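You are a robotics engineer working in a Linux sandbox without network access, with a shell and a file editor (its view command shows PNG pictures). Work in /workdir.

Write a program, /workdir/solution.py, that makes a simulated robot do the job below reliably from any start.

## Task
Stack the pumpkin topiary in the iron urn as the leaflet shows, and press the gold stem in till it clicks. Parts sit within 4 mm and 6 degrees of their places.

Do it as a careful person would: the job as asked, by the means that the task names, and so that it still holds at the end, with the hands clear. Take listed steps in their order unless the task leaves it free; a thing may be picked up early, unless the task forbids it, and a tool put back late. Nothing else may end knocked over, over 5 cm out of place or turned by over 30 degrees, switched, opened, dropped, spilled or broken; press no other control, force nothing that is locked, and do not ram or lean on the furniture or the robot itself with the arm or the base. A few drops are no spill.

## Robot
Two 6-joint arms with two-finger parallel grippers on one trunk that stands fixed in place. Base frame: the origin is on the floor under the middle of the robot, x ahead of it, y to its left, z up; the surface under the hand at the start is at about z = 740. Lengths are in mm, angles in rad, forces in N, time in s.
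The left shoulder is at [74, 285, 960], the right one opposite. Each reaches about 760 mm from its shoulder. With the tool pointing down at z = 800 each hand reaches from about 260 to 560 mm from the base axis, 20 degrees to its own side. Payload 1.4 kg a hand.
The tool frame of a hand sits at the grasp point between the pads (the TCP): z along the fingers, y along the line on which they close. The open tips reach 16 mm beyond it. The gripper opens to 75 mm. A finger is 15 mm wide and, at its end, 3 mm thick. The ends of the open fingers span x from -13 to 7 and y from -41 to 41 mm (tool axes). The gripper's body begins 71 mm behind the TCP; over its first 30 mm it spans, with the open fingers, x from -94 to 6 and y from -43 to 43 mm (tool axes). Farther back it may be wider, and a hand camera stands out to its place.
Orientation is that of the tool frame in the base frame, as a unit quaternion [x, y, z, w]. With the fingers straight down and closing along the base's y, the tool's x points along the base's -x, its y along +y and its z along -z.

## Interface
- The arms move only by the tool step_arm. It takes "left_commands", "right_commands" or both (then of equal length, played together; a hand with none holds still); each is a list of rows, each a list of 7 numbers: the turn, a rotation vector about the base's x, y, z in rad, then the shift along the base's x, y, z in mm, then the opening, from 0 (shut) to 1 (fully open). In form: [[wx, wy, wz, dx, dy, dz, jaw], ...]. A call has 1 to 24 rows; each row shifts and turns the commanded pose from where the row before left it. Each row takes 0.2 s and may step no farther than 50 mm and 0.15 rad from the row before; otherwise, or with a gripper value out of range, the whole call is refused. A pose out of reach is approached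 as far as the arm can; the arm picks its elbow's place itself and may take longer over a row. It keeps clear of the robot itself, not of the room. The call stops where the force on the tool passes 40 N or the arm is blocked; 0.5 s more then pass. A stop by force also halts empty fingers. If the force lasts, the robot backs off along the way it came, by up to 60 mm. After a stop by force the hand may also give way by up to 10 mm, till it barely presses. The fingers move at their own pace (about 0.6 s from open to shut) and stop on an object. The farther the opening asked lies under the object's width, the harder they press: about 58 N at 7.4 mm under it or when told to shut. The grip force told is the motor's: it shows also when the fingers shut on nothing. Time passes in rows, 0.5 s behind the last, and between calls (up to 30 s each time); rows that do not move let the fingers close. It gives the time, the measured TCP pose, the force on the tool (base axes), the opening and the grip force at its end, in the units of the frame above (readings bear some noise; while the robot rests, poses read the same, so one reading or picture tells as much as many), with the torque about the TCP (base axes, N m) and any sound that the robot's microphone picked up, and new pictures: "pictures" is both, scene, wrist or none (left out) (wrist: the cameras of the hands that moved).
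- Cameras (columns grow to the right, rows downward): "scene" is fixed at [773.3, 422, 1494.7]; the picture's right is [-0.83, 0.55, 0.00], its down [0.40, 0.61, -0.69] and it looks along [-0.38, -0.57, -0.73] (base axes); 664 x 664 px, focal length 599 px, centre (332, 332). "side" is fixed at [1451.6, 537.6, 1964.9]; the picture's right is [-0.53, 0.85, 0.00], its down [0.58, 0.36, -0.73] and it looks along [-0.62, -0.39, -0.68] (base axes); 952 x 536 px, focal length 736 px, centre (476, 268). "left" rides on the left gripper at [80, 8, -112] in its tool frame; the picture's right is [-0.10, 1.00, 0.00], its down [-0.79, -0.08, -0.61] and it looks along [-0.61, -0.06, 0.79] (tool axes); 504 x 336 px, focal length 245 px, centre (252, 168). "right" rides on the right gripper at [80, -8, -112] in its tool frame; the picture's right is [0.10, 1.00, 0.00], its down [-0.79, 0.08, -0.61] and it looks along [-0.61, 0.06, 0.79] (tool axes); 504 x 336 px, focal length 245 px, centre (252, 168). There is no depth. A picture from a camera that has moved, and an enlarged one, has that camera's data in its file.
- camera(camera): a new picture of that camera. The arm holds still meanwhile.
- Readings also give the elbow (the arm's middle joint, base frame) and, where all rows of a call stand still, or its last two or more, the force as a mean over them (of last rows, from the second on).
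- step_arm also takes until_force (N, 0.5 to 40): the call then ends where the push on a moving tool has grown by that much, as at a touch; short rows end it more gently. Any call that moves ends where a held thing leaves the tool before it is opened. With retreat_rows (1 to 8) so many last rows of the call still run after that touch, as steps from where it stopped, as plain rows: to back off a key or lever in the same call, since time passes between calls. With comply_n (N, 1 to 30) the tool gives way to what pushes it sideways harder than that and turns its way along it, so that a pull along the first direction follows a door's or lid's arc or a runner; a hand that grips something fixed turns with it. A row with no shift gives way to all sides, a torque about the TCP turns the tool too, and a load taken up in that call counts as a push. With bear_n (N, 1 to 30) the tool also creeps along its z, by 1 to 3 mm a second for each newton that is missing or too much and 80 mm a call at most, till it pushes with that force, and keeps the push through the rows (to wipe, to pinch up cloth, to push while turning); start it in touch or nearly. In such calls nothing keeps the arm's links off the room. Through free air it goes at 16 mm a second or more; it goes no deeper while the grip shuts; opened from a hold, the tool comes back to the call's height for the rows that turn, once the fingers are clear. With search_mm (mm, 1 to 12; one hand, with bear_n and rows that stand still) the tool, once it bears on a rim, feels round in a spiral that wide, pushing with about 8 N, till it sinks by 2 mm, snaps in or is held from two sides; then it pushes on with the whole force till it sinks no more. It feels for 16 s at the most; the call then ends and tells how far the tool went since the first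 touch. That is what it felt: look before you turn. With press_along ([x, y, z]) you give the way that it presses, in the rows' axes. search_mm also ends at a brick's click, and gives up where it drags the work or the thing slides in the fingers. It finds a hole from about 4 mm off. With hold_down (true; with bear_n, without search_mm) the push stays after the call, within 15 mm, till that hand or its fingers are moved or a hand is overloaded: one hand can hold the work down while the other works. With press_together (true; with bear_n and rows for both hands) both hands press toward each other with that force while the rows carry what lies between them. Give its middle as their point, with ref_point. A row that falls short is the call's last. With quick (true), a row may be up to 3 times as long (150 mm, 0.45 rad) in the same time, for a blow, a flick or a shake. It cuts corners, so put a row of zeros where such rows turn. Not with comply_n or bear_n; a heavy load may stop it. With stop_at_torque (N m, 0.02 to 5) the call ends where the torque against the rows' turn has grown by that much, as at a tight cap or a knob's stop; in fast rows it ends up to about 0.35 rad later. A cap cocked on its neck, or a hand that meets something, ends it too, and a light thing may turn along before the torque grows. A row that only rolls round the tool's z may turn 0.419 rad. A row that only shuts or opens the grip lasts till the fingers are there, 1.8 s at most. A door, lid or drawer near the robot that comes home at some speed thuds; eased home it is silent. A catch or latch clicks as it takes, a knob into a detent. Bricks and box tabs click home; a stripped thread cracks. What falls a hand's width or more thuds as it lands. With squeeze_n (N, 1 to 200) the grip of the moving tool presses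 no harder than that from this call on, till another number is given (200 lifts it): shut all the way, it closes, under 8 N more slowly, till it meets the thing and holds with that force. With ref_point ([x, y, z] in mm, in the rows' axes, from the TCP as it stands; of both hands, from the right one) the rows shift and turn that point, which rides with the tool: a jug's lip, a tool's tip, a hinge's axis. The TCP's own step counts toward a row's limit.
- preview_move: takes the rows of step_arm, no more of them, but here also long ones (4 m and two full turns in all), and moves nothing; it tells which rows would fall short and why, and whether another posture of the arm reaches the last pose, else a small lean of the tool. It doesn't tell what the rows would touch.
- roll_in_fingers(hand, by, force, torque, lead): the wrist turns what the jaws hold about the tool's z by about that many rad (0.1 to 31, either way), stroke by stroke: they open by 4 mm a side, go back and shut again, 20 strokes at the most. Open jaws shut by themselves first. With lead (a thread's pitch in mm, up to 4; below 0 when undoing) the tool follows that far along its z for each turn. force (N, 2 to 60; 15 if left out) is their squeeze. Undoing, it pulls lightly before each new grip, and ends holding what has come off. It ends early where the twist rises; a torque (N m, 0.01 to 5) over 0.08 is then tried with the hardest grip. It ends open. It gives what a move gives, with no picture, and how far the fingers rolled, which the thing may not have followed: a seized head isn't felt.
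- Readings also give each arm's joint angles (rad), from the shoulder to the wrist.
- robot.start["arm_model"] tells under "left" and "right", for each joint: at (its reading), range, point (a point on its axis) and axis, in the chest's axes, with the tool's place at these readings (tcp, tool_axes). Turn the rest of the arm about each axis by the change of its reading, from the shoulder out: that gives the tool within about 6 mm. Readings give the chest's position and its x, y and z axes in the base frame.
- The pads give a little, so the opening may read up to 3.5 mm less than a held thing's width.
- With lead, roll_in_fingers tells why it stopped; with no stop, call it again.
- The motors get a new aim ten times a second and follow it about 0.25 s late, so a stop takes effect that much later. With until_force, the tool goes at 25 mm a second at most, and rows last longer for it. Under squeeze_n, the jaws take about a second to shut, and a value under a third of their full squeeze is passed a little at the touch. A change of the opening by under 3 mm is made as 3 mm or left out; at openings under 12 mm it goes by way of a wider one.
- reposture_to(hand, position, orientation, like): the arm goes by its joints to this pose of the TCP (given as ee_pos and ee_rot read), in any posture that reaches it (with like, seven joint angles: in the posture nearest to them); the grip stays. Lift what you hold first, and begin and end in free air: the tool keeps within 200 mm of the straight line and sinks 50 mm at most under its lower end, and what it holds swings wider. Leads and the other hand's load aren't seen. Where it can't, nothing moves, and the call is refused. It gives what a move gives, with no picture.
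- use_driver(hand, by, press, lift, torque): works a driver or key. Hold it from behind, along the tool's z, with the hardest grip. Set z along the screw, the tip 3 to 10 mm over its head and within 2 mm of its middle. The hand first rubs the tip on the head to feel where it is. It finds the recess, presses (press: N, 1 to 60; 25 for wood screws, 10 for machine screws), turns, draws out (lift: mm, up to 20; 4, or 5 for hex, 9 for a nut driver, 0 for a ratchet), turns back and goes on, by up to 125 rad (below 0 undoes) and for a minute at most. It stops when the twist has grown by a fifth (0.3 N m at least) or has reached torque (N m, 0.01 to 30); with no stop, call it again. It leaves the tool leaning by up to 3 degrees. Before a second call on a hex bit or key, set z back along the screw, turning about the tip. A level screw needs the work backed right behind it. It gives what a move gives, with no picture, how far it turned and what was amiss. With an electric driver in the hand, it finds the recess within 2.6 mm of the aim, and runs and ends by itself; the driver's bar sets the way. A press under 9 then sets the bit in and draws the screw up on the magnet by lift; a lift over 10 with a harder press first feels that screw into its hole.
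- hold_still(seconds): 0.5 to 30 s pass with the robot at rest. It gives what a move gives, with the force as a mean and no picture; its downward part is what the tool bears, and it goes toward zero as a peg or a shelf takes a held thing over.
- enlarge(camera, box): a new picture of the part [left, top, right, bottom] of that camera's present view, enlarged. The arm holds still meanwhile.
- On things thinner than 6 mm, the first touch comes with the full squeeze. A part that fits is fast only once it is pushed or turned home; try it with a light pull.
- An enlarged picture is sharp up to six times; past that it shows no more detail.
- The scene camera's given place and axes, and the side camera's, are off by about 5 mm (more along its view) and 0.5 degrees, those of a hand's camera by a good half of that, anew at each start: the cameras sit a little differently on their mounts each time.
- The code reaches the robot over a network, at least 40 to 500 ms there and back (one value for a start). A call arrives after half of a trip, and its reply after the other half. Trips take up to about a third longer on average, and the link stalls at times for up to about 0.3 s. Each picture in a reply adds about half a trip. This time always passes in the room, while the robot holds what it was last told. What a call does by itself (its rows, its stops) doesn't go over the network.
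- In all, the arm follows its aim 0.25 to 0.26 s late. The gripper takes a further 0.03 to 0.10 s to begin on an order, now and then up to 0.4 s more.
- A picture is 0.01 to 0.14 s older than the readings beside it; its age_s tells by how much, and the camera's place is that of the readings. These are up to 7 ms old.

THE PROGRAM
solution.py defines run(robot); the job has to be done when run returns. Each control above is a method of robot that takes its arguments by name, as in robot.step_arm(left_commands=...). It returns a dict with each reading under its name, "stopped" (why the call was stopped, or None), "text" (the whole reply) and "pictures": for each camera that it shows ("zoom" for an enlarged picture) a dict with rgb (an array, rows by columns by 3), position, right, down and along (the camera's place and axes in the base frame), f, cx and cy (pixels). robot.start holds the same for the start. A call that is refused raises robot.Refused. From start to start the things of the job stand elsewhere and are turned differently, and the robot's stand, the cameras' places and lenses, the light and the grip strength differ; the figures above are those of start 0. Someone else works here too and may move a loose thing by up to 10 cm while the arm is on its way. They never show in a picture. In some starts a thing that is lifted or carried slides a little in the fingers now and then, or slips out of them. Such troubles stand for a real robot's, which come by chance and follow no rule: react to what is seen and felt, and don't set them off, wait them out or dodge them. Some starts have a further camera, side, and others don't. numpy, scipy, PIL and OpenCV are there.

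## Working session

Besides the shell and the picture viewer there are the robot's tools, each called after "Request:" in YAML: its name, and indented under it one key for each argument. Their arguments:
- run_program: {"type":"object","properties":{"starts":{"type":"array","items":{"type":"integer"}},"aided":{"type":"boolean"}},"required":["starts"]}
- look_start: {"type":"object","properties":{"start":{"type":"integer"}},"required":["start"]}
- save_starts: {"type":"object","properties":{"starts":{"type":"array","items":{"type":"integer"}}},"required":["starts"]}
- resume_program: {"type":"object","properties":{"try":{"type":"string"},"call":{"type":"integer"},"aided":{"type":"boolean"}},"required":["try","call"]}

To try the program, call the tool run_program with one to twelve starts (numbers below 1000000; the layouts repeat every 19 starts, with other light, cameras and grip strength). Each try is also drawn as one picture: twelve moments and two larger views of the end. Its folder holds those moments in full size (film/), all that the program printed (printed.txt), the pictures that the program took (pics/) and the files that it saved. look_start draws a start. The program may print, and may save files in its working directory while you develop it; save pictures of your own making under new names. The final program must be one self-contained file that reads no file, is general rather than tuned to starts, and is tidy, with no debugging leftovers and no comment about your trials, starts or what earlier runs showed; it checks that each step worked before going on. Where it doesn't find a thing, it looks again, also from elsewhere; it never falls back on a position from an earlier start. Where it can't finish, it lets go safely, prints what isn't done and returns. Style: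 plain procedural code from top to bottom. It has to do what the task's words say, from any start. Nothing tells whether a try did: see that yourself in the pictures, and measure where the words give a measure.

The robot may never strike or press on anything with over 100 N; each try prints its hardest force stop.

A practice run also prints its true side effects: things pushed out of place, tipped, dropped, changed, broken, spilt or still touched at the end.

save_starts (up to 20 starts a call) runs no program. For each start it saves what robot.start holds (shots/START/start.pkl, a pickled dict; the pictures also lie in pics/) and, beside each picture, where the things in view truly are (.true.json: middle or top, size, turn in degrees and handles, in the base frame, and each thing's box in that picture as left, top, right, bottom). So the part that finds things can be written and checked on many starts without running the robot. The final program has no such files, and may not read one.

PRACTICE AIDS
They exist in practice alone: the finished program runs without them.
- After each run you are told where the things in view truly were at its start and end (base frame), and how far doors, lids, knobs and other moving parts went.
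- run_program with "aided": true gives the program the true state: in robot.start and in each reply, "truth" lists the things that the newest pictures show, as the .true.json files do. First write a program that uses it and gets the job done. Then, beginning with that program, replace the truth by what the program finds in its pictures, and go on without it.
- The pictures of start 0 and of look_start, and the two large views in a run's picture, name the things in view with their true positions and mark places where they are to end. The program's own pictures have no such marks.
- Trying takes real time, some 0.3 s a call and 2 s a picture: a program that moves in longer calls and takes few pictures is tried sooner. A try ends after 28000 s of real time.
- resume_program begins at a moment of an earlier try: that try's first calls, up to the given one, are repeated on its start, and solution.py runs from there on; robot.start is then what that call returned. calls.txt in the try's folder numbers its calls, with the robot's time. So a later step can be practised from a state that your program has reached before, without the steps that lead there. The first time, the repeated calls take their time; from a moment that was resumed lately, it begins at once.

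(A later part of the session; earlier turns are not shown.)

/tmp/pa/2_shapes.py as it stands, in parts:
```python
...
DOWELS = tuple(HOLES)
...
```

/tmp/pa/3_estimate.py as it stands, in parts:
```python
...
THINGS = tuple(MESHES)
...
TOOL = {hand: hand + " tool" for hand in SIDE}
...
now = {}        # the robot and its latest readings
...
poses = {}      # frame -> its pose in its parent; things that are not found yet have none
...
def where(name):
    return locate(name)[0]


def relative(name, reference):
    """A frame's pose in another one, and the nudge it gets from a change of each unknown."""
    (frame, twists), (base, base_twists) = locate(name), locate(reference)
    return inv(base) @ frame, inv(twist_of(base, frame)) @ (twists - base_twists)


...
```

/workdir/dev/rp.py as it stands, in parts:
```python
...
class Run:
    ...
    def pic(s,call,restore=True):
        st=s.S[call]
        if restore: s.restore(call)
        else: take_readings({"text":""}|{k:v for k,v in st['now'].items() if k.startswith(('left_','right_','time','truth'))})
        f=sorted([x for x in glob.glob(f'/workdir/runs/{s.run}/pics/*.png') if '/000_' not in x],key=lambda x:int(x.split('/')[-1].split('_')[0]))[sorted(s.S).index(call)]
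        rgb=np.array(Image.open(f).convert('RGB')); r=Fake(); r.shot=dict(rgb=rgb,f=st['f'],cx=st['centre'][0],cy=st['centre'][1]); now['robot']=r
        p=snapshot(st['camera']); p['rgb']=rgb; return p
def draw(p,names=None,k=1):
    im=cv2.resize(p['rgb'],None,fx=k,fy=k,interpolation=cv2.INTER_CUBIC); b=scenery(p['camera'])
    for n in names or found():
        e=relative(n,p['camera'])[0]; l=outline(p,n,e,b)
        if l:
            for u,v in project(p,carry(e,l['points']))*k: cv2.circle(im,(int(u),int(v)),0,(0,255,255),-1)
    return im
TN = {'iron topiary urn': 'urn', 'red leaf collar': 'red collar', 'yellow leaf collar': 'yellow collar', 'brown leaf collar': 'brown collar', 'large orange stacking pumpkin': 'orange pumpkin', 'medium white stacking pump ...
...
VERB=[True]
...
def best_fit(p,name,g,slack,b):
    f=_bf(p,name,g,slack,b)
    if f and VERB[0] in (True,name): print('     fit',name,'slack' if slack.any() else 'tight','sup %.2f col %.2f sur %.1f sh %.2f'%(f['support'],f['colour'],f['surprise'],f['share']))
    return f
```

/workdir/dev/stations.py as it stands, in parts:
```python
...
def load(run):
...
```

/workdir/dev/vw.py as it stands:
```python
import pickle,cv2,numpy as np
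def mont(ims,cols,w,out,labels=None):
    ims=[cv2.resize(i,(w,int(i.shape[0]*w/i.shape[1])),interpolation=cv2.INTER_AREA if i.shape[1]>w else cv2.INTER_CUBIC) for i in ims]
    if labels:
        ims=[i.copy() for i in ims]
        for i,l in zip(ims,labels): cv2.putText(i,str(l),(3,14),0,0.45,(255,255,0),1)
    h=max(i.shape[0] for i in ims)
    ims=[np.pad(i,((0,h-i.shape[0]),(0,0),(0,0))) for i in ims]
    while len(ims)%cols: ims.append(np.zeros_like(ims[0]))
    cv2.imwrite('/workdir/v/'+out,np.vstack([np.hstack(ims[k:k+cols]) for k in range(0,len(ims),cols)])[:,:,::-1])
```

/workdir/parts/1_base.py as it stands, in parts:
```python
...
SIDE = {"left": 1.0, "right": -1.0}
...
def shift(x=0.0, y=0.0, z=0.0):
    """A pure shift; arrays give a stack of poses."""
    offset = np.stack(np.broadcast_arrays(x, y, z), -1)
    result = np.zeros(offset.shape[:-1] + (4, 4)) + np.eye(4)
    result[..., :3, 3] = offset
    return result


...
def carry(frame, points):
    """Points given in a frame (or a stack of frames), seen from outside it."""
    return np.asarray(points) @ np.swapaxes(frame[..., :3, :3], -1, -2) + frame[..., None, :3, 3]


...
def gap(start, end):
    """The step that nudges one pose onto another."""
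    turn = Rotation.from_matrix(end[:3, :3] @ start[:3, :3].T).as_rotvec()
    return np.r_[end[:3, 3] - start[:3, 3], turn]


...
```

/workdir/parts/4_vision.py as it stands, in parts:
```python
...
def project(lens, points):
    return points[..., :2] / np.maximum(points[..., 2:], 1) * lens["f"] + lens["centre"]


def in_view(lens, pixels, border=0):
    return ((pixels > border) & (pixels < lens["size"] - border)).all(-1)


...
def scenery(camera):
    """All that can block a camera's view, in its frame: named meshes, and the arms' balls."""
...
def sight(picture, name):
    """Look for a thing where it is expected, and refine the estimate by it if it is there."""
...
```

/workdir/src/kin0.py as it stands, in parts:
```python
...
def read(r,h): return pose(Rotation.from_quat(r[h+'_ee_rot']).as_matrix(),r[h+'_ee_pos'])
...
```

```bash
cd /workdir && cat dev/hooks.py | head -120; cat dev/lg.sh; cat dev/rp.py; python dev/sum.py 025 150 | head -150
```

```text
# ================= development hooks =================
import pickle, time, functools, traceback
np.set_printoptions(precision=2, suppress=True, linewidth=220)
OUT = open('out.txt', 'w'); STATES = []; DEPTH = [0]; CALLS = [0]; TRUTH = {}
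def say(*a): print('%6.1f' % now.get('time', 0), '  ' * DEPTH[0], *a, file=OUT, flush=True)
def brief(x):
    if isinstance(x, np.ndarray):
        if x.shape == (4, 4): return 'P%s/%.0f/%.0f' % (x[:3, 3].round(1), np.degrees(lean(x)), np.degrees(heading(x)))
        return str(x) if x.size < 8 else 'arr%s' % (x.shape,)
    if isinstance(x, (tuple, list)): return '(' + ', '.join(brief(y) for y in x[:10]) + ')'
    if isinstance(x, set): return '{' + ','.join(sorted(n[:3] + n.split()[-1][:1] for n in x)) + '}'
    if isinstance(x, dict): return x.get('camera') or str(list(x.values()))[:40]
    if isinstance(x, float): return '%.2f' % x
    return str(x)
def trace(fn, enter=False, extra=None, skip=lambda r: False):
    f = globals()[fn]
    def g(*a, **k):
        if enter: say('>', fn, *[brief(x) for x in a]); DEPTH[0] += 1
        t = time.process_time()
        try: r = f(*a, **k)
        finally: DEPTH[0] -= enter
        if not skip(r): say('<' if enter else '-', fn, *([] if enter else [brief(x) for x in a]), '=', brief(r), extra(*a) if extra else '', '[%.1fs]' % (time.process_time() - t) if time.process_time() - t > 2 else '')
        return r
    globals()[fn] = g
TN = {'iron topiary urn': 'urn', 'red leaf collar': 'red collar', 'yellow leaf collar': 'yellow collar', 'brown leaf collar': 'brown collar', 'large orange stacking pumpkin': 'orange pumpkin', 'medium white stacking pumpkin': 'white pumpkin', 'small green stacking pumpkin': 'green pumpkin', 'topiary leaflet': 'leaflet'}
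def middle(n):
    P = MESHES[n]['points']; c = (P.min(0) + P.max(0)) / 2 if kind(n) != 'stem' else np.array([2, 0, 13.3])
    return carry(where(n), [c])[0]
def err(n):
    if n not in found(): return '--'
    T = now.get('truth') or []; T = T['things'] if isinstance(T, dict) else T
    ts = [t for t in T if TN.get(t['name'], t['name']) == ('dowel' if n in DOWELS else n)]
    if not ts: return ''
    t = min(ts, key=lambda t: norm(t['centre'] - middle(n)))
    return 'e%s t%d/%d' % ((middle(n) - t['centre']).round(1), np.degrees(lean(where(n))), t['tilt'])
_take = take_readings
def take_readings(reply):
    CALLS[0] += 1
    odd = [l for l in reply['text'].split('\n') if not l.startswith(('left_', 'right_', 'chest', 'time', 'left joints', 'right joints', 'truth')) and 'pictures' not in reply or False]
    odd = [l for l in reply['text'].split('\n') if any(w in l for w in ('reach', 'stop', 'sound', 'click', 'thud', 'hear', 'left the')) and not l.startswith('stops so')]
    if odd or reply.get('stopped'): say('!!', CALLS[0], reply.get('stopped'), odd)
    return _take(reply)
_snap = snapshot
def snapshot(camera, box=None):
    p = _snap(camera, box)
    STATES.append(dict(call=CALLS[0], camera=camera, f=p['f'], centre=p['centre'], now={k: v for k, v in now.items() if k not in ('robot', 'pictures', 'text', 'area')}, poses={k: v.copy() for k, v in poses.items()}, parents=dict(parents), errors={k: v.copy() for k, v in errors.items()}, lenses={k: dict(v) for k, v in lenses.items()}, cov=covariance[np.triu_indices(len(covariance))].copy()))
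    if 'area' in now: STATES[-1]['area_pts'] = now['area'].points
    say('pic', CALLS[0], camera, box); return p
_fit = fit_outline; FITS = []
def fit_outline(*a):
    r = _fit(*a)
    if r: FITS.append(r)
    return r
_sight = sight
def sight(picture, name, *a, **k):
    FITS.clear(); r = _sight(picture, name, *a, **k)
    if FITS:
        f = max(FITS, key=lambda f: f['support'])
        say('    ', 'ok ' if r else 'NO ', name, '+' * (len(FITS) > 1), 'sup %.2f col %.2f sur %.1f sh %.2f' % (f['support'], f['colour'], f['surprise'], f['share']), err(name) if name in MESHES else '')
    return r
def hinfo(hand, *a): return 'tcp %s F %s open %.1f' % (where(TOOL[hand])[:3, 3].round(1), now[hand + '_ft_force'], now[hand + '_opening'])
for fn in ('survey', 'add_part', 'pick', 'insert', 'line_up', 'lay_down', 'put_aside', 'find_again', 'search_around'): trace(fn, True)
for fn in ('best_transfer', 'best_detour', 'seek', 'watch', 'choose_front', 'holding'): trace(fn, skip=lambda r, fn=fn: fn == 'holding' and r)
for fn in (): trace(fn)
trace('misfit', extra=lambda n, h: brief(relative(n, 'urn')[0]) + ' ' + err(n))
trace('cross_check'); trace('centre', True); trace('centre_top', True)
trace('travel', extra=hinfo); trace('find_path', skip=lambda r: r is not None and len(r) == 2)
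trace('reach', extra=lambda h, t, *a: 'miss %s' % (gap(where(TOOL[h]), t) * [1, 1, 1, 57, 57, 57]).round(1))
SEAT = []
def off(): return ' off %s' % (gap(SEAT[1], where(SEAT[0])) * [1, 1, 1, 57, 57, 57]).round(1)
_lower = lower
def lower(h, n, s, *a, **k):
    SEAT[:] = n, s
    return _lower(h, n, s, *a, **k)
trace('lower', True, extra=lambda h, n, s, *a: off()); trace('press', True, extra=lambda h, n, s, *a: off()); trace('find_stack', True); trace('find_in_holder', True)
trace('set_jaw', extra=hinfo)
_send = send
def send(hand, steps, **k):
    r = _send(hand, steps, **k)
    if any(f.name in ('lower', 'press') for f in traceback.extract_stack()[-3:]): say(' step', (sum(steps) * [1, 1, 1, 57, 57, 57]).round(1), 'F', now[hand + '_ft_force'], off())
    return r
_run = run
def run(robot):
    if int(abs(robot.start['left_ee_pos'][0]) * 10) % 2: robot.start['pictures'].pop('side', None); say('NOSIDE')
    try: _run(robot)
    except Exception: say(traceback.format_exc()); print(traceback.format_exc()[-600:])
    finally:
        say('errors', {k: np.degrees(v).round(1) for k, v in errors.items()}, 'cpu', time.process_time())
        with open('states.pkl', 'wb') as f: pickle.dump(STATES, f)
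#!/bin/bash
# usage: lg.sh run from to [pattern to drop]
awk -v a=${2:-0} -v b=${3:-99999} '$1+0>=a && $1+0<=b' /workdir/runs/$1/out.txt | grep -vE "${4:- ok  | pic |find_path|watch|best_transfer.*dowel}" | sed 's/  */ /g; s/ pumpkin//g; s/ collar//g' | cut -c1-${5:-175}
"""replay helper: from rp import *; R=Run('010_start2'); p=R.load(748)"""
import sys,pickle,glob,json,numpy as np,cv2
from PIL import Image
np.set_printoptions(precision=2, suppress=True, linewidth=200)
src="\n\n".join(open(f).read() for f in sorted(glob.glob('/workdir/parts/[0-9]_*.py')))
exec(compile(src,'sol','exec'))
sys.path.insert(0,'/workdir/dev')
from vw import mont
class Fake:
    def camera(s,camera): return {"text":"","pictures":{camera:s.shot}}
    def enlarge(s,camera,box): return {"text":"","pictures":{"zoom":s.shot}}
class Run:
    def __init__(s,run):
        s.run=run; s.S={st['call']:st for st in pickle.load(open(f'/workdir/runs/{run}/states.pkl','rb'))}
    def restore(s,call):
        st=s.S[call]
        for t,k in ((poses,'poses'),(parents,'parents'),(errors,'errors'),(lenses,'lenses')):
            t.clear(); t.update({a:(b.copy() if hasattr(b,'copy') else b) for a,b in st[k].items()})
        covariance[:]=0; covariance[np.triu_indices(len(covariance))]=st['cov']; covariance[:]+=np.triu(covariance,1).T
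        now.clear(); now.update(st['now'])
        if len(found())>5: now['area']=ConvexHull([where(n)[:2,3] for n in found()]) if 'area_pts' not in st else ConvexHull(st['area_pts'])
    def pic(s,call,restore=True):
        st=s.S[call]
        if restore: s.restore(call)
        else: take_readings({"text":""}|{k:v for k,v in st['now'].items() if k.startswith(('left_','right_','time','truth'))})
        f=sorted([x for x in glob.glob(f'/workdir/runs/{s.run}/pics/*.png') if '/000_' not in x],key=lambda x:int(x.split('/')[-1].split('_')[0]))[sorted(s.S).index(call)]
        rgb=np.array(Image.open(f).convert('RGB')); r=Fake(); r.shot=dict(rgb=rgb,f=st['f'],cx=st['centre'][0],cy=st['centre'][1]); now['robot']=r
        p=snapshot(st['camera']); p['rgb']=rgb; return p
def draw(p,names=None,k=1):
    im=cv2.resize(p['rgb'],None,fx=k,fy=k,interpolation=cv2.INTER_CUBIC); b=scenery(p['camera'])
    for n in names or found():
        e=relative(n,p['camera'])[0]; l=outline(p,n,e,b)
        if l:
            for u,v in project(p,carry(e,l['points']))*k: cv2.circle(im,(int(u),int(v)),0,(0,255,255),-1)
    return im
TN = {'iron topiary urn': 'urn', 'red leaf collar': 'red collar', 'yellow leaf collar': 'yellow collar', 'brown leaf collar': 'brown collar', 'large orange stacking pumpkin': 'orange pumpkin', 'medium white stacking pumpkin': 'white pumpkin', 'small green stacking pumpkin': 'green pumpkin', 'topiary leaflet': 'leaflet'}
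def middle(n):
    P = MESHES[n]['points']; c = (P.min(0) + P.max(0)) / 2 if kind(n) != 'stem' else np.array([2, 0, 13.3])
    return carry(where(n), [c])[0]
def err(n):
    T = now.get('truth') or []; T = T['things'] if isinstance(T, dict) else T
    ts = [t for t in T if TN.get(t['name'], t['name']) == ('dowel' if n in DOWELS else n)]
    if not ts or n not in found(): return ''
    t = min(ts, key=lambda t: norm(t['centre'] - middle(n)))
    return 'e%s t%d/%d' % ((middle(n) - t['centre']).round(1), np.degrees(lean(where(n))), t['tilt'])
VERB=[True]
_bf=best_fit
def best_fit(p,name,g,slack,b):
    f=_bf(p,name,g,slack,b)
    if f and VERB[0] in (True,name): print('     fit',name,'slack' if slack.any() else 'tight','sup %.2f col %.2f sur %.1f sh %.2f'%(f['support'],f['colour'],f['surprise'],f['share']))
    return f
start76 |mid |red |ora |sec DROP@234 <thud@234> lost@239 line!239 lost@239 insert!239 put_aside@239 lost@239 find_again@250 find_again!250 lay_down@298 |yel |
start77 |mid DROP@59 <thud@59> lost@64 line!64 lost@64 insert!64 put_aside@64 lost@64 find_again@72 lay_down@98 DROP@98 lay_down!104 put_aside@104 lost@104 fi
start78 |mid |red DROP@109 lost@117 line!117 lost@117 insert!117 put_aside@117 lost@117 find_again@124 find_again!124 add_part!171
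start79 |mid DROP@52 lost@55 pick!55 put_aside@55 lost@55 find_again@62 DROP@91 lost@96 line!96 lost@96 insert!96 put_aside@96 lost@96 find_again@103 find_aga
start81 |mid |red |ora |sec |yel |whi DROP@337 lost@342 pick!342 put_aside@342 lost@342 find_again@353 |thi |bro find_again@476 pick!476 |gre |gol lay_down@62
start83 |mid |red |ora |sec |yel |whi |thi DROP@407 <thud@407> lost@412 line!412 lost@412 insert!412 put_aside@412 lost@412 find_again@419 find_again!419 add_
start84 |mid |red |ora find_again@175 pick!175 <topped in row 8 (right hand): the held thing left@210> lost@213 pick!213 put_aside@213 lost@213 find_again@224
start86 |mid |red |ora again@192 |sec |yel |whi |thi DROP@399 lost@404 line!404 lost@404 insert!404 put_aside@404 lost@404 find_again@412 find_again@427 find_
start88 |mid |red |ora <topped in row 8 (left hand): the held thing left t@191> lost@195 pick!195 put_aside@195 lost@195 find_again@206 |sec DROP@303 <thud@30
start89 |mid |red |ora |sec |yel |whi |thi |bro |gre DROP@605 lost@610 line!610 lost@610 insert!610 put_aside@610 lost@610 find_again@619 |gol
start93 |mid |red find_again@99 pick!99 DROP@122 lost@127 line!127 lost@127 insert!127 put_aside@127 lost@127 find_again@134 |ora DROP@213 <thud@213> lost@219
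start94 |mid DROP@72 lost@78 line!78 lost@78 insert!78 put_aside@78 lost@78 find_again@85 find_again!85 add_part!147
```

```bash
cd /workdir && python dev/sum.py 025 900 | grep -E "start84|start88"; dev/lg.sh 025_start84 200 420 " ok  | pic |find_path|watch|reach|travel|step|set_jaw" 150 | head -120
```

```text
start84 |mid |red |ora find_again@175 pick!175 <topped in row 8 (right hand): the held thing left@210> lost@213 pick!213 put_aside@213 lost@213 find_again@224 |sec DROP@300 line!323 line!334 find_again@348 find_stack@348 line!348 <thud@348> find_again@358 find_stack@358 line!358 find_again@366 find_stack@366 line!366 insert!366 put_aside@366 <thud@384> find_again@388 find_again!388 add_part!473
start88 |mid |red |ora <topped in row 8 (left hand): the held thing left t@191> lost@195 pick!195 put_aside@195 lost@195 find_again@206 |sec DROP@303 <thud@303> lost@308 line!308 lost@308 insert!308 put_aside@308 lost@308 find_again@317 DROP@337 <stopped in row 9 (right hand): the held thing lef@337> lost@344 line!344 lost@344 insert!344 put_aside@344 lost@344 find_again@351 find_again@372 find_again@393 find_again@413 find_again@435 find_again@454 find_again@475 find_again@495 add_part!515
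 210.1 !! 133 stopped in row 8 (right hand): the held thing left the tool; the commanded pose is now the measured one ['stopped in row 8 (right hand):
 213.1 - holding right = False 
 213.1 < pick = False 
 213.1 > put_aside right
 213.1 - holding right = False 
 214.7 - holding right = False 
 214.7 - holding right = False 
 214.7 - holding right = False 
 214.7 - holding right = False 
 214.7 - holding right = False 
 214.7 - holding right = False 
 214.7 - holding right = False 
 216.9 < put_aside = None 
 224.2 > find_again orange (left, right)
 224.2 - seek left orange = True 
 224.2 < find_again = True 
 224.2 - best_transfer orange (arr(10, 4, 4), arr(10,)) 14.50 = (0.50, right, P[-3. -1.5 30.7]/132/-153, None) 
 224.2 > pick right orange P[-3. -1.5 30.7]/132/-153
 248.8 < pick = True 
 248.8 > insert right orange 112
 248.8 > line_up right orange 112
 255.0 - cross_check right orange middle dowel = [2, 2] 
 259.2 - cross_check right orange middle dowel = [2, 2] 
 259.2 < line_up = P[348. 41.8 852. ]/0/14 
 262.2 > lower right orange P[348. 41.8 852. ]/0/14 14.50
 271.2 < lower = None off [ 0.4 0.3 0.5 0.1 -0.1 0. ] 
 271.2 > centre right orange P[348. 41.8 852. ]/0/14
 271.2 < centre = None 
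 276.9 < insert = True 
 276.9 - cross_check right orange = [2] 
 281.6 - misfit orange 112 = 0.28 P[ -1. 0.6 111.9]/0/-0 e[-3.5 10.8 -0.2] t0/0 
 281.6 < add_part = True [4.0s]
 281.6 > add_part second dowel 145.50
 281.6 - best_transfer second dowel (arr(18, 4, 4), arr(18,)) 18.50 = (0.14, right, P[-1. 3. 39.9]/155/108, None) 
 281.6 > pick right second dowel P[-1. 3. 39.9]/155/108
 300.4 !! DROPPING second dowel heard row 4 of 6
 304.1 dropped from P[ 337.4 -189.3 764.8]/0/100
 305.9 < pick = True 
 305.9 > insert right second dowel 145.50
 305.9 > line_up right second dowel 145.50
 317.5 - cross_check right second dowel orange = [2, 2] 
 323.4 < line_up = None 
 323.4 > line_up right second dowel 145.50
 328.4 - cross_check right second dowel orange = [2, 2] 
 334.6 < line_up = None 
 334.6 > line_up right second dowel 145.50
 340.5 NO second dowel + sup 0.22 col 0.41 sur 10.5 sh 0.72 e[-4.8 9.2 14. ] t11/14
 340.5 NO orange + sup 0.24 col 0.01 sur 6.1 sh 0.29 e[-4.5 10.3 -0.9] t1/3
 340.5 NO second dowel + sup 0.17 col 0.02 sur 1.0 sh 0.37 e[-4.8 9.5 14. ] t11/14
 340.5 - cross_check right second dowel orange = [1, 2] 
 348.5 NO orange + sup 0.70 col 0.86 sur 35.7 sh 0.96 e[-5.5 9.4 -4.9] t1/6
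 348.5 NO orange + sup 0.64 col 0.85 sur 40.0 sh 1.00 e[-5.5 9.3 -4.9] t1/6
 348.5 NO orange + sup 0.24 col 0.01 sur 21.4 sh 0.28 e[-5.5 9.4 -5. ] t1/6
 348.5 NO second dowel + sup 0.24 col 0.05 sur 1.5 sh 0.35 e[-5.9 12. 5.5] t10/13
 348.5 - cross_check right second dowel orange = [2, 0] 
 348.5 > find_again urn (left)
 348.5 - seek left urn = False 
 348.5 - seek scene urn = False 
 348.5 > find_stack P[348.6 42.2 740. ]/0/14
 348.5 NO second dowel + sup 0.19 col 0.01 sur 0.7 sh 0.67 e[-6. 12.6 4.5] t10/13
 348.5 NO orange + sup 0.27 col 0.02 sur 7.3 sh 0.29 e[-5.3 7.7 -5. ] t1/7
 348.5 NO brown + sup 0.47 col 0.27 sur 0.2 sh 0.53 e[-4.1 12.1 -0. ] t0/0
 348.5 NO orange + sup 0.76 col 0.75 sur 26.1 sh 0.92 e[-5.3 6.7 -5. ] t1/7
 348.5 < find_stack = True 
 348.5 < find_again = True 
 348.5 < line_up = None [3.1s]
 348.5 > line_up right second dowel 145.50
 348.5 !! 228 None ['heard: thud']
 358.3 NO orange + sup 0.11 col 0.05 sur 4.8 sh 0.96 e[-195. -143.9 113.5] t1/180
 358.3 NO orange + sup 0.07 col 0.03 sur 1.3 sh 1.00 e[-194.9 -143.9 113.5] t1/180
 358.3 NO orange + sup 0.23 col 0.01 sur 1.4 sh 0.29 e[-195. -143.9 113.5] t1/180
 358.3 NO second dowel + sup 0.36 col 0.24 sur 1.0 sh 0.69 e[-3.1 10.3 6.1] t0/3
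 358.3 - cross_check right second dowel orange = [2, 0] 
 358.3 > find_again urn (left)
 358.3 - seek left urn = False 
 358.3 - seek scene urn = False 
 358.3 > find_stack P[348.9 40.1 740.1]/0/14
 358.3 NO second dowel + sup 0.44 col 0.26 sur 0.3 sh 0.57 e[-3.2 10.3 6.1] t0/3
 358.3 NO orange + sup 0.27 col 0.01 sur 1.4 sh 0.30 e[-195.1 -144. 113.5] t1/180
 358.3 NO orange + sup 0.10 col 0.05 sur 9.5 sh 0.97 e[-195. -143.9 113.5] t1/180
 358.3 NO orange + sup 0.10 col 0.03 sur 0.5 sh 1.00 e[-195.1 -144. 113.5] t1/180
 358.3 < find_stack = True 
 358.3 < find_again = True 
 358.3 < line_up = None 
 358.3 > line_up right second dowel 145.50
 366.2 NO orange + sup 0.10 col 0.05 sur 5.6 sh 0.96 e[-195. -144. 113.5] t1/180
 366.2 NO orange + sup 0.08 col 0.03 sur 2.4 sh 1.00 e[-195.1 -144. 113.5] t1/180
 366.2 NO orange + sup 0.24 col 0.01 sur 1.7 sh 0.31 e[-195.1 -144. 113.5] t1/180
 366.2 NO second dowel + sup 0.40 col 0.25 sur 0.6 sh 0.56 e[-4.3 11. -0.8] t0/2
 366.2 - cross_check right second dowel orange = [2, 0] 
 366.2 > find_again urn (left)
 366.2 - seek left urn = False 
 366.2 - seek scene urn = False 
 366.2 > find_stack P[348.7 40. 740.1]/0/14
 366.2 NO second dowel + sup 0.39 col 0.23 sur 0.1 sh 0.58 e[-4.4 11. -0.7] t0/2
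 366.2 NO orange + sup 0.27 col 0.01 sur 1.7 sh 0.30 e[-195.3 -144. 113.5] t1/180
 366.2 NO orange + sup 0.12 col 0.04 sur 3.5 sh 0.94 e[-195.3 -143.9 113.5] t1/180
 366.2 NO orange + sup 0.12 col 0.03 sur 0.9 sh 1.00 e[-195.4 -143.9 113.5] t1/180
 366.2 < find_stack = True 
 366.2 < find_again = True 
 366.2 < line_up = None 
 366.2 < insert = False [9.2s]
 366.2 > put_aside right
 384.3 !! 250 None ['heard: thud, thud']
 386.4 < put_aside = None [2.0s]
 388.6 > find_again second dowel (left, right)
 388.6 NO orange + sup 0.12 col 0.04 sur 1.4 sh 1.00 e[-195.4 -143.9 113.5] t1/180
 388.6 - seek left second dowel = False 
 388.6 NO urn + sup 0.59 col 0.00 sur 5.2 sh 0.41 e[-3.5 8.9 -0. ] t0/0
 388.6 NO orange + sup 0.16 col 0.02 sur 1.0 sh 1.00 e[-195.3 -144. 113.4] t1/180
 388.6 NO brown + sup 0.42 col 0.18 sur 1.3 sh 0.94 e[-4.3 11.9 -0. ] t0/0
 388.6 NO yellow + sup 0.47 col 0.28 sur 1.5 sh 1.00 e[-5.1 11.5 0. ] t0/0
 388.6 - seek right second dowel = False 
 388.6 NO orange + sup 0.43 col 0.01 sur 0.2 sh 0.31 e[-195.2 -144. 113.4] t1/180
 388.6 - seek scene second dowel = False 
 388.6 > find_in_holder second dowel
 388.6 NO second dowel + sup 0.22 col 0.96 sur 4.9 sh 0.46 e[ 5.2 -42.8 0.4] t0/0
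 388.6 NO orange + sup 0.21 col 0.01 sur 1.7 sh 0.34 e[-195.2 -144.1 113.6] t1/180
 388.6 NO second dowel + sup 0.03 col 0.92 sur 0.4 sh 0.32 e[ 5.1 -42.7 0.4] t0/0
 388.6 - cross_check left second dowel = [0] 
```

```bash
cd /workdir && dev/lg.sh 025_start84 295 349 "find_path|watch| ok  (urn|red|yel|bro|whi|gre|dowel h|stem|gold|third)" 170 | head -90
```

```text
 296.6 - reach right P[ 335.9 -191. 785.9]/155/-152 = True miss [ 0.4 -0.3 0.4 0.1 -0.3 -0.2] 
 298.9 - set_jaw right 0 = None tcp [ 335.7 -190.4 785.5] F [-0.2, 0.4, -0.5] open 8.8 
 300.4 !! DROPPING second dowel heard row 4 of 6
 304.1 dropped from P[ 337.4 -189.3 764.8]/0/100
 304.1 - reach right P[ 335.7 -190.4 805.5]/155/-152 1.50 = False miss [ 0.9 0.3 1.2 0.1 -0.2 0.1] 
 305.9 - reach right P[ 326.8 -195.3 831.3]/155/-152 3 = True miss [ 1. -0.1 1.3 0.1 -0.1 0.1] 
 305.9 < pick = True 
 305.9 > insert right second dowel 145.50
 305.9 > line_up right second dowel 145.50
 310.5 - travel right [ 0.89 0.35 1.5 0.78 -0.06 -0.26] = True tcp [347.6 38.7 960.7] F [-2.2, -2.9, -1.0] open 8.5 
 317.5 - reach right P[345.3 39.7 957.5]/155/-138 2 = True miss [-2.1 -0.7 -3.2 -0.5 0.4 0.1] 
 317.5 pic 195 right [107, 0, 419, 208]
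 317.5 ok orange sup 0.66 col 0.80 sur 3.6 sh 1.00 e[-3.7 9.8 -0.2] t0/0
 317.5 ok second dowel sup 0.61 col 0.38 sur 2.5 sh 0.79 e[-2.5 9.8 16.9] t3/1
 317.5 pic 196 left [173, 55, 335, 163]
 317.5 ok orange sup 0.75 col 0.84 sur 5.3 sh 1.00 e[-3.7 9.9 -0.3] t0/0
 317.5 ok second dowel + sup 0.75 col 0.56 sur 1.7 sh 0.54 e[-3.3 9.3 17.1] t1/1
 317.5 - cross_check right second dowel orange = [2, 2] 
 323.4 - reach right P[344.2 39.7 949. ]/155/-137 1 = False miss [ -3. -5.2 -10.3 -1.8 1.6 -0. ] 
 323.4 < line_up = None 
 323.4 > line_up right second dowel 145.50
 328.4 - reach right P[344.2 39.7 958. ]/155/-137 2 = True miss [ 0.6 0. -0.4 0. -0. 0.1] 
 328.4 pic 204 right [114, 0, 413, 200]
 328.4 ok orange sup 0.69 col 0.82 sur 2.5 sh 0.97 e[-4.6 9. -0.3] t0/0
 328.4 ok second dowel + sup 0.64 col 0.53 sur 26.6 sh 1.00 e[-4.3 9.9 15.3] t2/7
 328.4 pic 205 left [174, 55, 335, 163]
 328.4 ok orange + sup 0.76 col 0.85 sur 5.2 sh 1.00 e[-3.8 9.9 -0.6] t0/0
 328.4 ok second dowel + sup 0.79 col 0.64 sur 3.5 sh 0.56 e[-5.6 10.5 13.7] t6/7
 328.4 - cross_check right second dowel orange = [2, 2] 
 334.6 - reach right P[347.3 39.3 960.2]/159/-139 2 = False miss [ 7.5 8.1 8.3 2.1 -2.5 -0.3] 
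 334.6 < line_up = None 
 334.6 > line_up right second dowel 145.50
 340.5 - reach right P[347.3 39.3 960.2]/159/-139 2 = True miss [ 2.2 3.3 6. 1.1 -0.9 0.1] 
 340.5 pic 213 right [128, 20, 391, 195]
 340.5 ok orange + sup 0.70 col 0.84 sur 12.2 sh 0.89 e[-5.1 9.7 -0.9] t0/3
 340.5 ok second dowel + sup 0.74 col 0.49 sur 2.9 sh 0.59 e[-5.1 9.2 13.9] t11/14
 340.5 pic 214 left [180, 55, 333, 157]
 340.5 ok orange sup 0.73 col 0.82 sur 6.9 sh 1.00 e[-4.5 10.1 -0.9] t1/3
 340.5 NO second dowel + sup 0.22 col 0.41 sur 10.5 sh 0.72 e[-4.8 9.2 14. ] t11/14
 340.5 pic 215 scene [335, 191, 446, 301]
 340.5 NO orange + sup 0.24 col 0.01 sur 6.1 sh 0.29 e[-4.5 10.3 -0.9] t1/3
 340.5 NO second dowel + sup 0.17 col 0.02 sur 1.0 sh 0.37 e[-4.8 9.5 14. ] t11/14
 340.5 - cross_check right second dowel orange = [1, 2] 
 344.9 - travel right [ 0.87 0.25 1.65 0.62 -0.01 -0.24] = True tcp [340.1 31.8 951.4] F [0.0, 0.0, 2.0] open 8.8 
 348.5 - reach right P[345. 37.5 958.2]/149/-138 2 = True miss [ 0.2 0.5 1.1 0.1 0.2 -0.1] 
 348.5 pic 220 right [106, 0, 414, 205]
 348.5 NO orange + sup 0.70 col 0.86 sur 35.7 sh 0.96 e[-5.5 9.4 -4.9] t1/6
 348.5 ok second dowel + sup 0.58 col 0.45 sur 6.1 sh 0.61 e[-6.6 7.5 12. ] t2/13
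 348.5 pic 221 left [178, 55, 335, 159]
 348.5 NO orange + sup 0.64 col 0.85 sur 40.0 sh 1.00 e[-5.5 9.3 -4.9] t1/6
 348.5 ok second dowel + sup 0.73 col 0.51 sur 15.0 sh 0.84 e[-5.9 11.9 5.5] t10/13
 348.5 pic 222 scene [335, 192, 446, 303]
 348.5 NO orange + sup 0.24 col 0.01 sur 21.4 sh 0.28 e[-5.5 9.4 -5. ] t1/6
 348.5 NO second dowel + sup 0.24 col 0.05 sur 1.5 sh 0.35 e[-5.9 12. 5.5] t10/13
 348.5 - cross_check right second dowel orange = [2, 0] 
 348.5 > find_again urn (left)
 348.5 pic 223 left None
 348.5 ok second dowel sup 0.80 col 0.44 sur 0.3 sh 0.94 e[-6. 12.5 5.5] t10/13
 348.5 - seek left urn = False 
 348.5 pic 224 scene None
 348.5 - seek scene urn = False 
 348.5 > find_stack P[348.6 42.2 740. ]/0/14
 348.5 pic 225 scene [297, 187, 483, 373]
 348.5 NO second dowel + sup 0.19 col 0.01 sur 0.7 sh 0.67 e[-6. 12.6 4.5] t10/13
 348.5 NO orange + sup 0.27 col 0.02 sur 7.3 sh 0.29 e[-5.3 7.7 -5. ] t1/7
 348.5 pic 226 right [0, 0, 504, 336]
 348.5 ok second dowel + sup 0.67 col 0.42 sur 3.9 sh 0.84 e[-5.3 10.8 4.4] t11/13
 348.5 NO brown + sup 0.47 col 0.27 sur 0.2 sh 0.53 e[-4.1 12.1 -0. ] t0/0
 348.5 NO orange + sup 0.76 col 0.75 sur 26.1 sh 0.92 e[-5.3 6.7 -5. ] t1/7
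 348.5 pic 227 left [28, 0, 463, 290]
 348.5 ok second dowel sup 0.87 col 0.52 sur 2.0 sh 0.76 e[-5.1 10.9 4.4] t11/13
 348.5 ok orange + sup 0.74 col 0.83 sur 22.5 sh 0.94 e[-3. 6.2 -3.4] t1/8
 348.5 < find_stack = True 
 348.5 < find_again = True 
 348.5 < line_up = None [3.1s]
 348.5 > line_up right second dowel 145.50
 348.5 !! 228 None ['heard: thud']
```

```bash
cd /workdir && ls runs | sed 's/_start.*//' | sort | uniq -c | tr '\n' ' '; cat > dev/slides.py <<'E'
import sys,os
exec(open('/workdir/dev/rp.py').read())
rows=[]
for run in sorted(os.listdir('/workdir/runs')):
    if run[:3] not in sys.argv[1:] or not os.path.exists(f'/workdir/runs/{run}/states.pkl'): continue
    S=pickle.load(open(f'/workdir/runs/{run}/states.pkl','rb'))
    ep=None
    for st in S+[None]:
        h=[n for n in THINGS if st and n in st['poses'] and st['parents'].get(n) in TOOL.values()]
        if ep and (not h or h[0]!=ep[0]):
            n,first,last,t=ep[0],ep[1],ep[2],ep[3]
            g=gap(inv(first),inv(last))
            d=gap(first,last)
            rows.append((run,n,t,norm(g[:3]),np.degrees(norm(g[3:])),g[:3]))
            ep=None
        if h:
            if ep is None: ep=[h[0],st['poses'][h[0]],None,st['now']['time']]
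            ep[2]=st['poses'][h[0]]
print(len(rows))
for r in sorted(rows,key=lambda r:-(r[3]+r[4]/2))[:40]: print(r[0],r[1],'%.0f'%r[2],'%.1f mm %.1f deg'%r[3:5],r[5])
E
python dev/slides.py 015 016 017 018 019 020 025
```

```text
      1 002       1 005       2 006       1 007       1 008       1 009       2 010       3 011       6 012      10 013      12 014       1 015       1 016       1 017       1 018       1 019      12 020       1 021       1 022       1 023       1 024      12 025 203
025_start84 second dowel 318 16.9 mm 10.7 deg [-0.93 -0.97 16.83]
025_start81 gold stem 675 5.3 mm 30.8 deg [ 4.53 -2.68  0.32]
020_start71 gold stem 809 6.0 mm 23.0 deg [ 3.7  -4.56 -1.35]
020_start67 gold stem 659 5.2 mm 20.5 deg [ 3.05 -3.96 -1.58]
020_start63 gold stem 614 4.1 mm 21.1 deg [ 2.94 -2.86 -0.4 ]
020_start61 gold stem 827 4.6 mm 19.5 deg [-0.87 -4.52 -0.66]
020_start66 gold stem 622 4.5 mm 19.0 deg [ 2.7  -3.47  0.91]
020_start60 green pumpkin 542 1.3 mm 19.2 deg [0.36 1.11 0.62]
025_start89 gold stem 724 2.9 mm 13.3 deg [ 0.18 -2.21  1.8 ]
020_start57 gold stem 611 3.1 mm 12.6 deg [ 0.19 -3.05  0.64]
020_start57 middle dowel 76 7.8 mm 2.5 deg [ 0.93 -4.91 -6.05]
025_start77 white pumpkin 530 1.6 mm 14.8 deg [0.91 1.31 0.33]
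020_start68 gold stem 687 2.1 mm 12.9 deg [ 1.59 -0.65 -1.14]
025_start93 gold stem 670 1.5 mm 12.6 deg [-0.7  -0.29  1.29]
020_start67 green pumpkin 541 1.1 mm 13.2 deg [-0.1  -1.03  0.43]
020_start60 gold stem 648 0.7 mm 13.9 deg [0.47 0.4  0.35]
020_start58 gold stem 792 1.4 mm 12.3 deg [-0.48 -0.55  1.18]
025_start77 gold stem 851 1.4 mm 11.8 deg [ 1.35 -0.36 -0.25]
025_start76 gold stem 796 2.7 mm 9.2 deg [ 1.81 -1.69 -1.06]
020_start74 gold stem 568 1.4 mm 11.0 deg [ 0.04 -0.55  1.28]
020_start72 gold stem 786 2.0 mm 9.5 deg [ 1.33 -0.46  1.41]
020_start61 orange pumpkin 260 2.6 mm 6.2 deg [-1.78  0.89  1.71]
020_start73 gold stem 596 1.2 mm 7.4 deg [ 0.52 -0.78 -0.78]
020_start72 brown collar 626 1.2 mm 6.5 deg [ 1.22 -0.15 -0.1 ]
020_start74 brown collar 467 1.7 mm 5.0 deg [0.29 1.68 0.1 ]
025_start93 orange pumpkin 263 1.8 mm 3.7 deg [-1.47  0.92 -0.44]
020_start58 third dowel 502 2.9 mm 1.5 deg [2.58 0.55 1.21]
020_start60 yellow collar 285 1.0 mm 5.3 deg [0.96 0.06 0.06]
025_start89 green pumpkin 655 2.5 mm 2.1 deg [-1.9  -1.42 -0.83]
025_start77 middle dowel 152 1.4 mm 4.2 deg [-1.1  -0.62 -0.55]
025_start83 middle dowel 59 2.2 mm 2.3 deg [ 0.6  -2.05 -0.5 ]
025_start81 orange pumpkin 180 1.6 mm 3.5 deg [-0.1  -0.01  1.58]
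020_start67 brown collar 479 1.2 mm 3.9 deg [-1.16  0.42 -0.08]
025_start86 white pumpkin 348 1.0 mm 4.4 deg [ 0.24 -0.37  0.87]
025_start76 red collar 127 2.6 mm 0.9 deg [ 2.49 -0.44  0.78]
020_start63 middle dowel 56 1.6 mm 2.9 deg [ 1.26 -1.02  0.1 ]
025_start81 third dowel 442 2.1 mm 2.0 deg [1.39 1.52 0.04]
020_start72 middle dowel 80 1.1 mm 3.9 deg [ 0.75 -0.29 -0.7 ]
025_start86 orange pumpkin 158 1.1 mm 3.7 deg [-0.75 -0.02 -0.73]
020_start60 third dowel 434 1.7 mm 2.3 deg [ 0.57  1.11 -1.16]
```

```bash
cd /workdir && for d in runs/0{10,11,12,13,14,20,25}_*; do f=$d/out.txt; [ -f $f ] && grep -n "held thing left" $f | while IFS=: read n rest; do if ! sed -n "$((n-1))p" $f | grep -q DROPPING; then echo "$d $(echo $rest | cut -c1-60) | $(head -$n $f | grep -E '> (pick|line_up|lay_down|put_aside|lower|press) ' | tail -1 | sed 's/  */ /g' | cut -c1-60) | $(head -$n $f | grep -E 'set_jaw' | tail -1 | sed 's/  */ /g' | cut -c1-80)"; fi; done; done; ls runs/025_start84 runs/025_start84/film | head -30
```

```text
runs/013_start18 293.1 !! 219 stopped in row 17 (left hand): the held thing l |  293.1 > line_up left second dowel 145.50 |  289.7 - set_jaw left 0 = None tcp [324.6 -46.8 786.9] F [0.4, -1.2, -0.1] open 
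runs/013_start4 342.5 !! 279 stopped in row 8 (left hand): the held thing le |  324.7 > pick left white pumpkin P[-1.7 1.2 28.6]/150/144 |  341.2 - set_jaw left 0 = None tcp [549.1 107.1 766.6] F [-1.3, 0.7, -0.1] open 
runs/013_start4 643.6 !! 506 stopped in row 6 (left hand): the held thing le |  627.1 > pick left gold stem P[ 6.5 8.9 13. ]/90/54 |  642.4 - set_jaw left 0 = None tcp [435.2 298. 758.2] F [1.1, 0.7, 3.1] open 10.
runs/014_start44 297.3 !! 264 stopped in row 5 (left hand): the held thing le |  297.3 > line_up left yellow collar 164 |  292.9 - set_jaw left 0 = None tcp [416.9 470.2 761.6] F [-1.5, -0.6, 5.0] open 
runs/020_start61 216.4 !! 140 stopped in row 2 (right hand): the held thing l |  198.2 > pick right orange pumpkin P[-1.8 -0.9 31.6]/150/-15 |  212.4 - set_jaw right 0 = None tcp [ 480. -141.3 770.7] F [0.2, 0.3, 1.9] open 
runs/025_start77 275.3 !! 170 stopped in row 8 (right hand): the held thing l |  255.2 > pick right orange pumpkin P[-1.8 -0.9 31.6]/150/-15 |  273.9 - set_jaw right 0 = None tcp [ 602.1 -152.9 770. ] F [1.6, 0.4, -0.2] ope
runs/025_start84 210.1 !! 133 stopped in row 8 (right hand): the held thing l |  185.3 > pick right orange pumpkin P[-3. 1.5 30.7]/132/153 |  208.7 - set_jaw right 0 = None tcp [ 686. -100.6 769.9] F [-1.9, 0.0, 0.7] open
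runs/025_start88 191.5 !! 134 stopped in row 8 (left hand): the held thing le |  169.5 > pick left orange pumpkin P[-0.4 2.5 31.3]/144/99 |  190.1 - set_jaw left 0 = None tcp [ 407.8 -158.5 771.4] F [-0.7, 1.4, 1.1] open
runs/025_start84:
calls.txt
film
film.png
out.txt
pics
printed.txt
solution.py
states.pkl

runs/025_start84/film:
00_0s.png
01_21s.png
02_58s.png
03_83s.png
04_105s.png
05_152s.png
06_194s.png
07_273s.png
08_338s.png
09_390s.png
10_455s.png
11_473s.png
```

```bash
cd /workdir && cat > /tmp/t1.py <<'E'
exec(open('/workdir/dev/rp.py').read())
R=Run('025_start84'); VERB[0]=False
ims=[]
for call in (195,196):
    p=R.pic(call); n='second dowel'
    sight(p,'orange pumpkin')
    b=scenery(p['camera'])
    for d in (6,0,-6,-12,-18,-24):
        f=best_fit(p,n,[poses[n]@shift(0,0,d)],np.zeros(6),b)
        if f: print(call,d,'sup %.2f col %.2f sur %.1f sh %.2f merit %.2f'%(f['support'],f['colour'],f['surprise'],f['share'],f['merit']), gap(relative(n,p['camera'])[0],f['measured'][0])[:3])
    ims.append(draw(p))
Image.fromarray(np.hstack(ims)).save('/workdir/v/a.png')
E
python /tmp/t1.py
```

```text
195 6 sup 0.60 col 0.32 sur 1.9 sh 0.72 merit 0.76 [ 0.33  4.39 -1.38]
195 0 sup 0.62 col 0.40 sur 2.9 sh 0.77 merit 0.82 [ 0.68 -1.5   2.97]
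195 -6 sup 0.60 col 0.46 sur 2.8 sh 0.75 merit 0.80 [ 0.88 -6.34  5.33]
195 -12 sup 0.86 col 0.56 sur 10.5 sh 0.88 merit 1.06 [  0.95 -15.33   8.37]
195 -18 sup 0.88 col 0.57 sur 0.6 sh 0.84 merit 1.08 [  0.97 -15.81   9.34]
195 -24 sup 0.74 col 0.52 sur 0.7 sh 0.87 merit 0.94 [  1.38 -21.06  12.35]
196 6 sup 0.68 col 0.53 sur 1.2 sh 0.43 merit 0.88 [ 1.42  6.44 -2.  ]
196 0 sup 0.75 col 0.56 sur 1.7 sh 0.54 merit 0.95 [ 0.26  0.51 -2.78]
196 -6 sup 0.79 col 0.59 sur 2.3 sh 0.65 merit 0.99 [-0.92 -5.57 -3.38]
196 -12 sup 0.80 col 0.59 sur 3.3 sh 0.79 merit 1.00 [ -2.14 -11.84  -3.81]
196 -18 sup 0.90 col 0.60 sur 4.2 sh 0.79 merit 1.10 [ -3.14 -17.18  -3.65]
196 -24 sup 0.84 col 0.59 sur 5.5 sh 0.81 merit 1.04 [ -4.41 -23.01  -4.64]
```

```bash
cd /workdir && for r in 025_start79 025_start86 025_start88; do echo == $r; grep -nE "best_transfer|best_detour|seek" runs/$r/out.txt | tail -9 | sed 's/  */ /g' | cut -c1-150; grep " pic " runs/$r/out.txt | tail -3; done; cat > /tmp/t2.py <<'E'
exec(open('/workdir/dev/rp.py').read())
ims=[]
for run,n in (('025_start79','middle dowel'),('025_start86','third dowel'),('025_start88','second dowel'),('025_start83','third dowel'),('025_start78','red collar'),('025_start94','middle dowel')):
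    R=Run(run)
    calls=[c for c in sorted(R.S) if R.S[c]['camera'] in SIDE and R.S[c]['f']<300]
    best=None
    for c in calls[-14:]:
        p=R.pic(c)
        T=now['truth']; T=T['things'] if isinstance(T,dict) else T
        ts=[t for t in T if TN.get(t['name'],t['name'])==('dowel' if n in DOWELS else n) and (t['tilt']>5 or '94' in run and t['centre'][2]>800)]
        if ts:
            t=ts[0]; q=carry(inv(where(p['camera'])),[t['centre']])[0]; uv=project(p,q)
            if in_view(p,uv,40) and (best is None or q[2]<best[0]): best=(q[2],p['rgb'],uv,t,c)
    if best:
        print(run,best[4],best[3]['centre'],best[3]['tilt'])
        u,v=best[2].astype(int); im=np.pad(best[1],((60,60),(60,60),(0,0)))[v:v+120,u:u+120]
        ims.append(cv2.resize(im,(360,360),interpolation=cv2.INTER_CUBIC))
while len(ims)<6: ims.append(ims[0]*0)
Image.fromarray(np.vstack([np.hstack(ims[:3]),np.hstack(ims[3:])])).save('/workdir/v/a.png')
E
python /tmp/t2.py
```

```text
== 025_start79
418: 166.4 - best_transfer middle dowel (arr(18, 4, 4), arr(18,)) 18.30 = (inf, None, None, None) 
419: 166.4 - best_detour middle dowel (arr(18, 4, 4), arr(18,)) 18.30 = (inf, None, None, None) 
420: 166.4 - best_transfer middle dowel (arr(186, 4, 4), arr(186,)) 18.30 = (inf, None, None, None) 
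421: 166.4 - best_detour middle dowel (arr(186, 4, 4), arr(186,)) 18.30 = (inf, None, None, None) [4.7s]
447: 177.1 - seek left middle dowel = True 
449: 177.1 - best_transfer middle dowel (arr(18, 4, 4), arr(18,)) 18.30 = (inf, None, None, None) 
450: 177.1 - best_detour middle dowel (arr(18, 4, 4), arr(18,)) 18.30 = (inf, None, None, None) 
451: 177.1 - best_transfer middle dowel (arr(186, 4, 4), arr(186,)) 18.30 = (inf, None, None, None) 
452: 177.1 - best_detour middle dowel (arr(186, 4, 4), arr(186,)) 18.30 = (inf, None, None, None) [4.9s]
 177.1      pic 120 left [145, 8, 229, 64]
 187.3    pic 122 left None
 188.9    pic 124 right None
== 025_start86
1059: 525.1 - best_transfer third dowel (arr(186, 4, 4), arr(186,)) 18.50 = (inf, None, None, None) 
1060: 525.1 - best_detour third dowel (arr(186, 4, 4), arr(186,)) 18.50 = (inf, None, None, None) [6.2s]
1083: 540.8 - seek left third dowel = False 
1090: 540.8 - seek right third dowel = False 
1103: 540.8 - seek scene third dowel = True 
1105: 540.8 - best_transfer third dowel (arr(18, 4, 4), arr(18,)) 18.50 = (inf, None, None, None) 
1106: 540.8 - best_detour third dowel (arr(18, 4, 4), arr(18,)) 18.50 = (inf, None, None, None) [2.8s]
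1107: 540.8 - best_transfer third dowel (arr(186, 4, 4), arr(186,)) 18.50 = (inf, None, None, None) 
1108: 540.8 - best_detour third dowel (arr(186, 4, 4), arr(186,)) 18.50 = (inf, None, None, None) [6.0s]
 540.8      pic 442 scene [177, 438, 287, 549]
 552.5    pic 444 left None
 554.2    pic 446 right None
== 025_start88
869: 475.7 - best_transfer second dowel (arr(186, 4, 4), arr(186,)) 18.50 = (inf, None, None, None) 
870: 475.7 - best_detour second dowel (arr(186, 4, 4), arr(186,)) 18.50 = (inf, None, None, None) [7.2s]
892: 495.4 - seek left second dowel = False 
904: 495.4 - seek right second dowel = False 
918: 495.4 - seek scene second dowel = True 
920: 495.4 - best_transfer second dowel (arr(18, 4, 4), arr(18,)) 18.50 = (inf, None, None, None) 
921: 495.4 - best_detour second dowel (arr(18, 4, 4), arr(18,)) 18.50 = (inf, None, None, None) [3.4s]
922: 495.4 - best_transfer second dowel (arr(186, 4, 4), arr(186,)) 18.50 = (inf, None, None, None) 
923: 495.4 - best_detour second dowel (arr(186, 4, 4), arr(186,)) 18.50 = (inf, None, None, None) [6.8s]
 495.4      pic 311 scene [424, 383, 546, 504]
 512.8    pic 313 left None
 515.3    pic 315 right None
025_start79 107 [555.0, -57.0, 745.0] 90
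025_start86 417 [333.0, -171.0, 745.0] 90
025_start83 378 [432.0, 41.0, 754.0] 65
025_start78 114 [492.0, 103.0, 749.0] 172
025_start94 43 [484.0, 180.0, 876.0] 1
```

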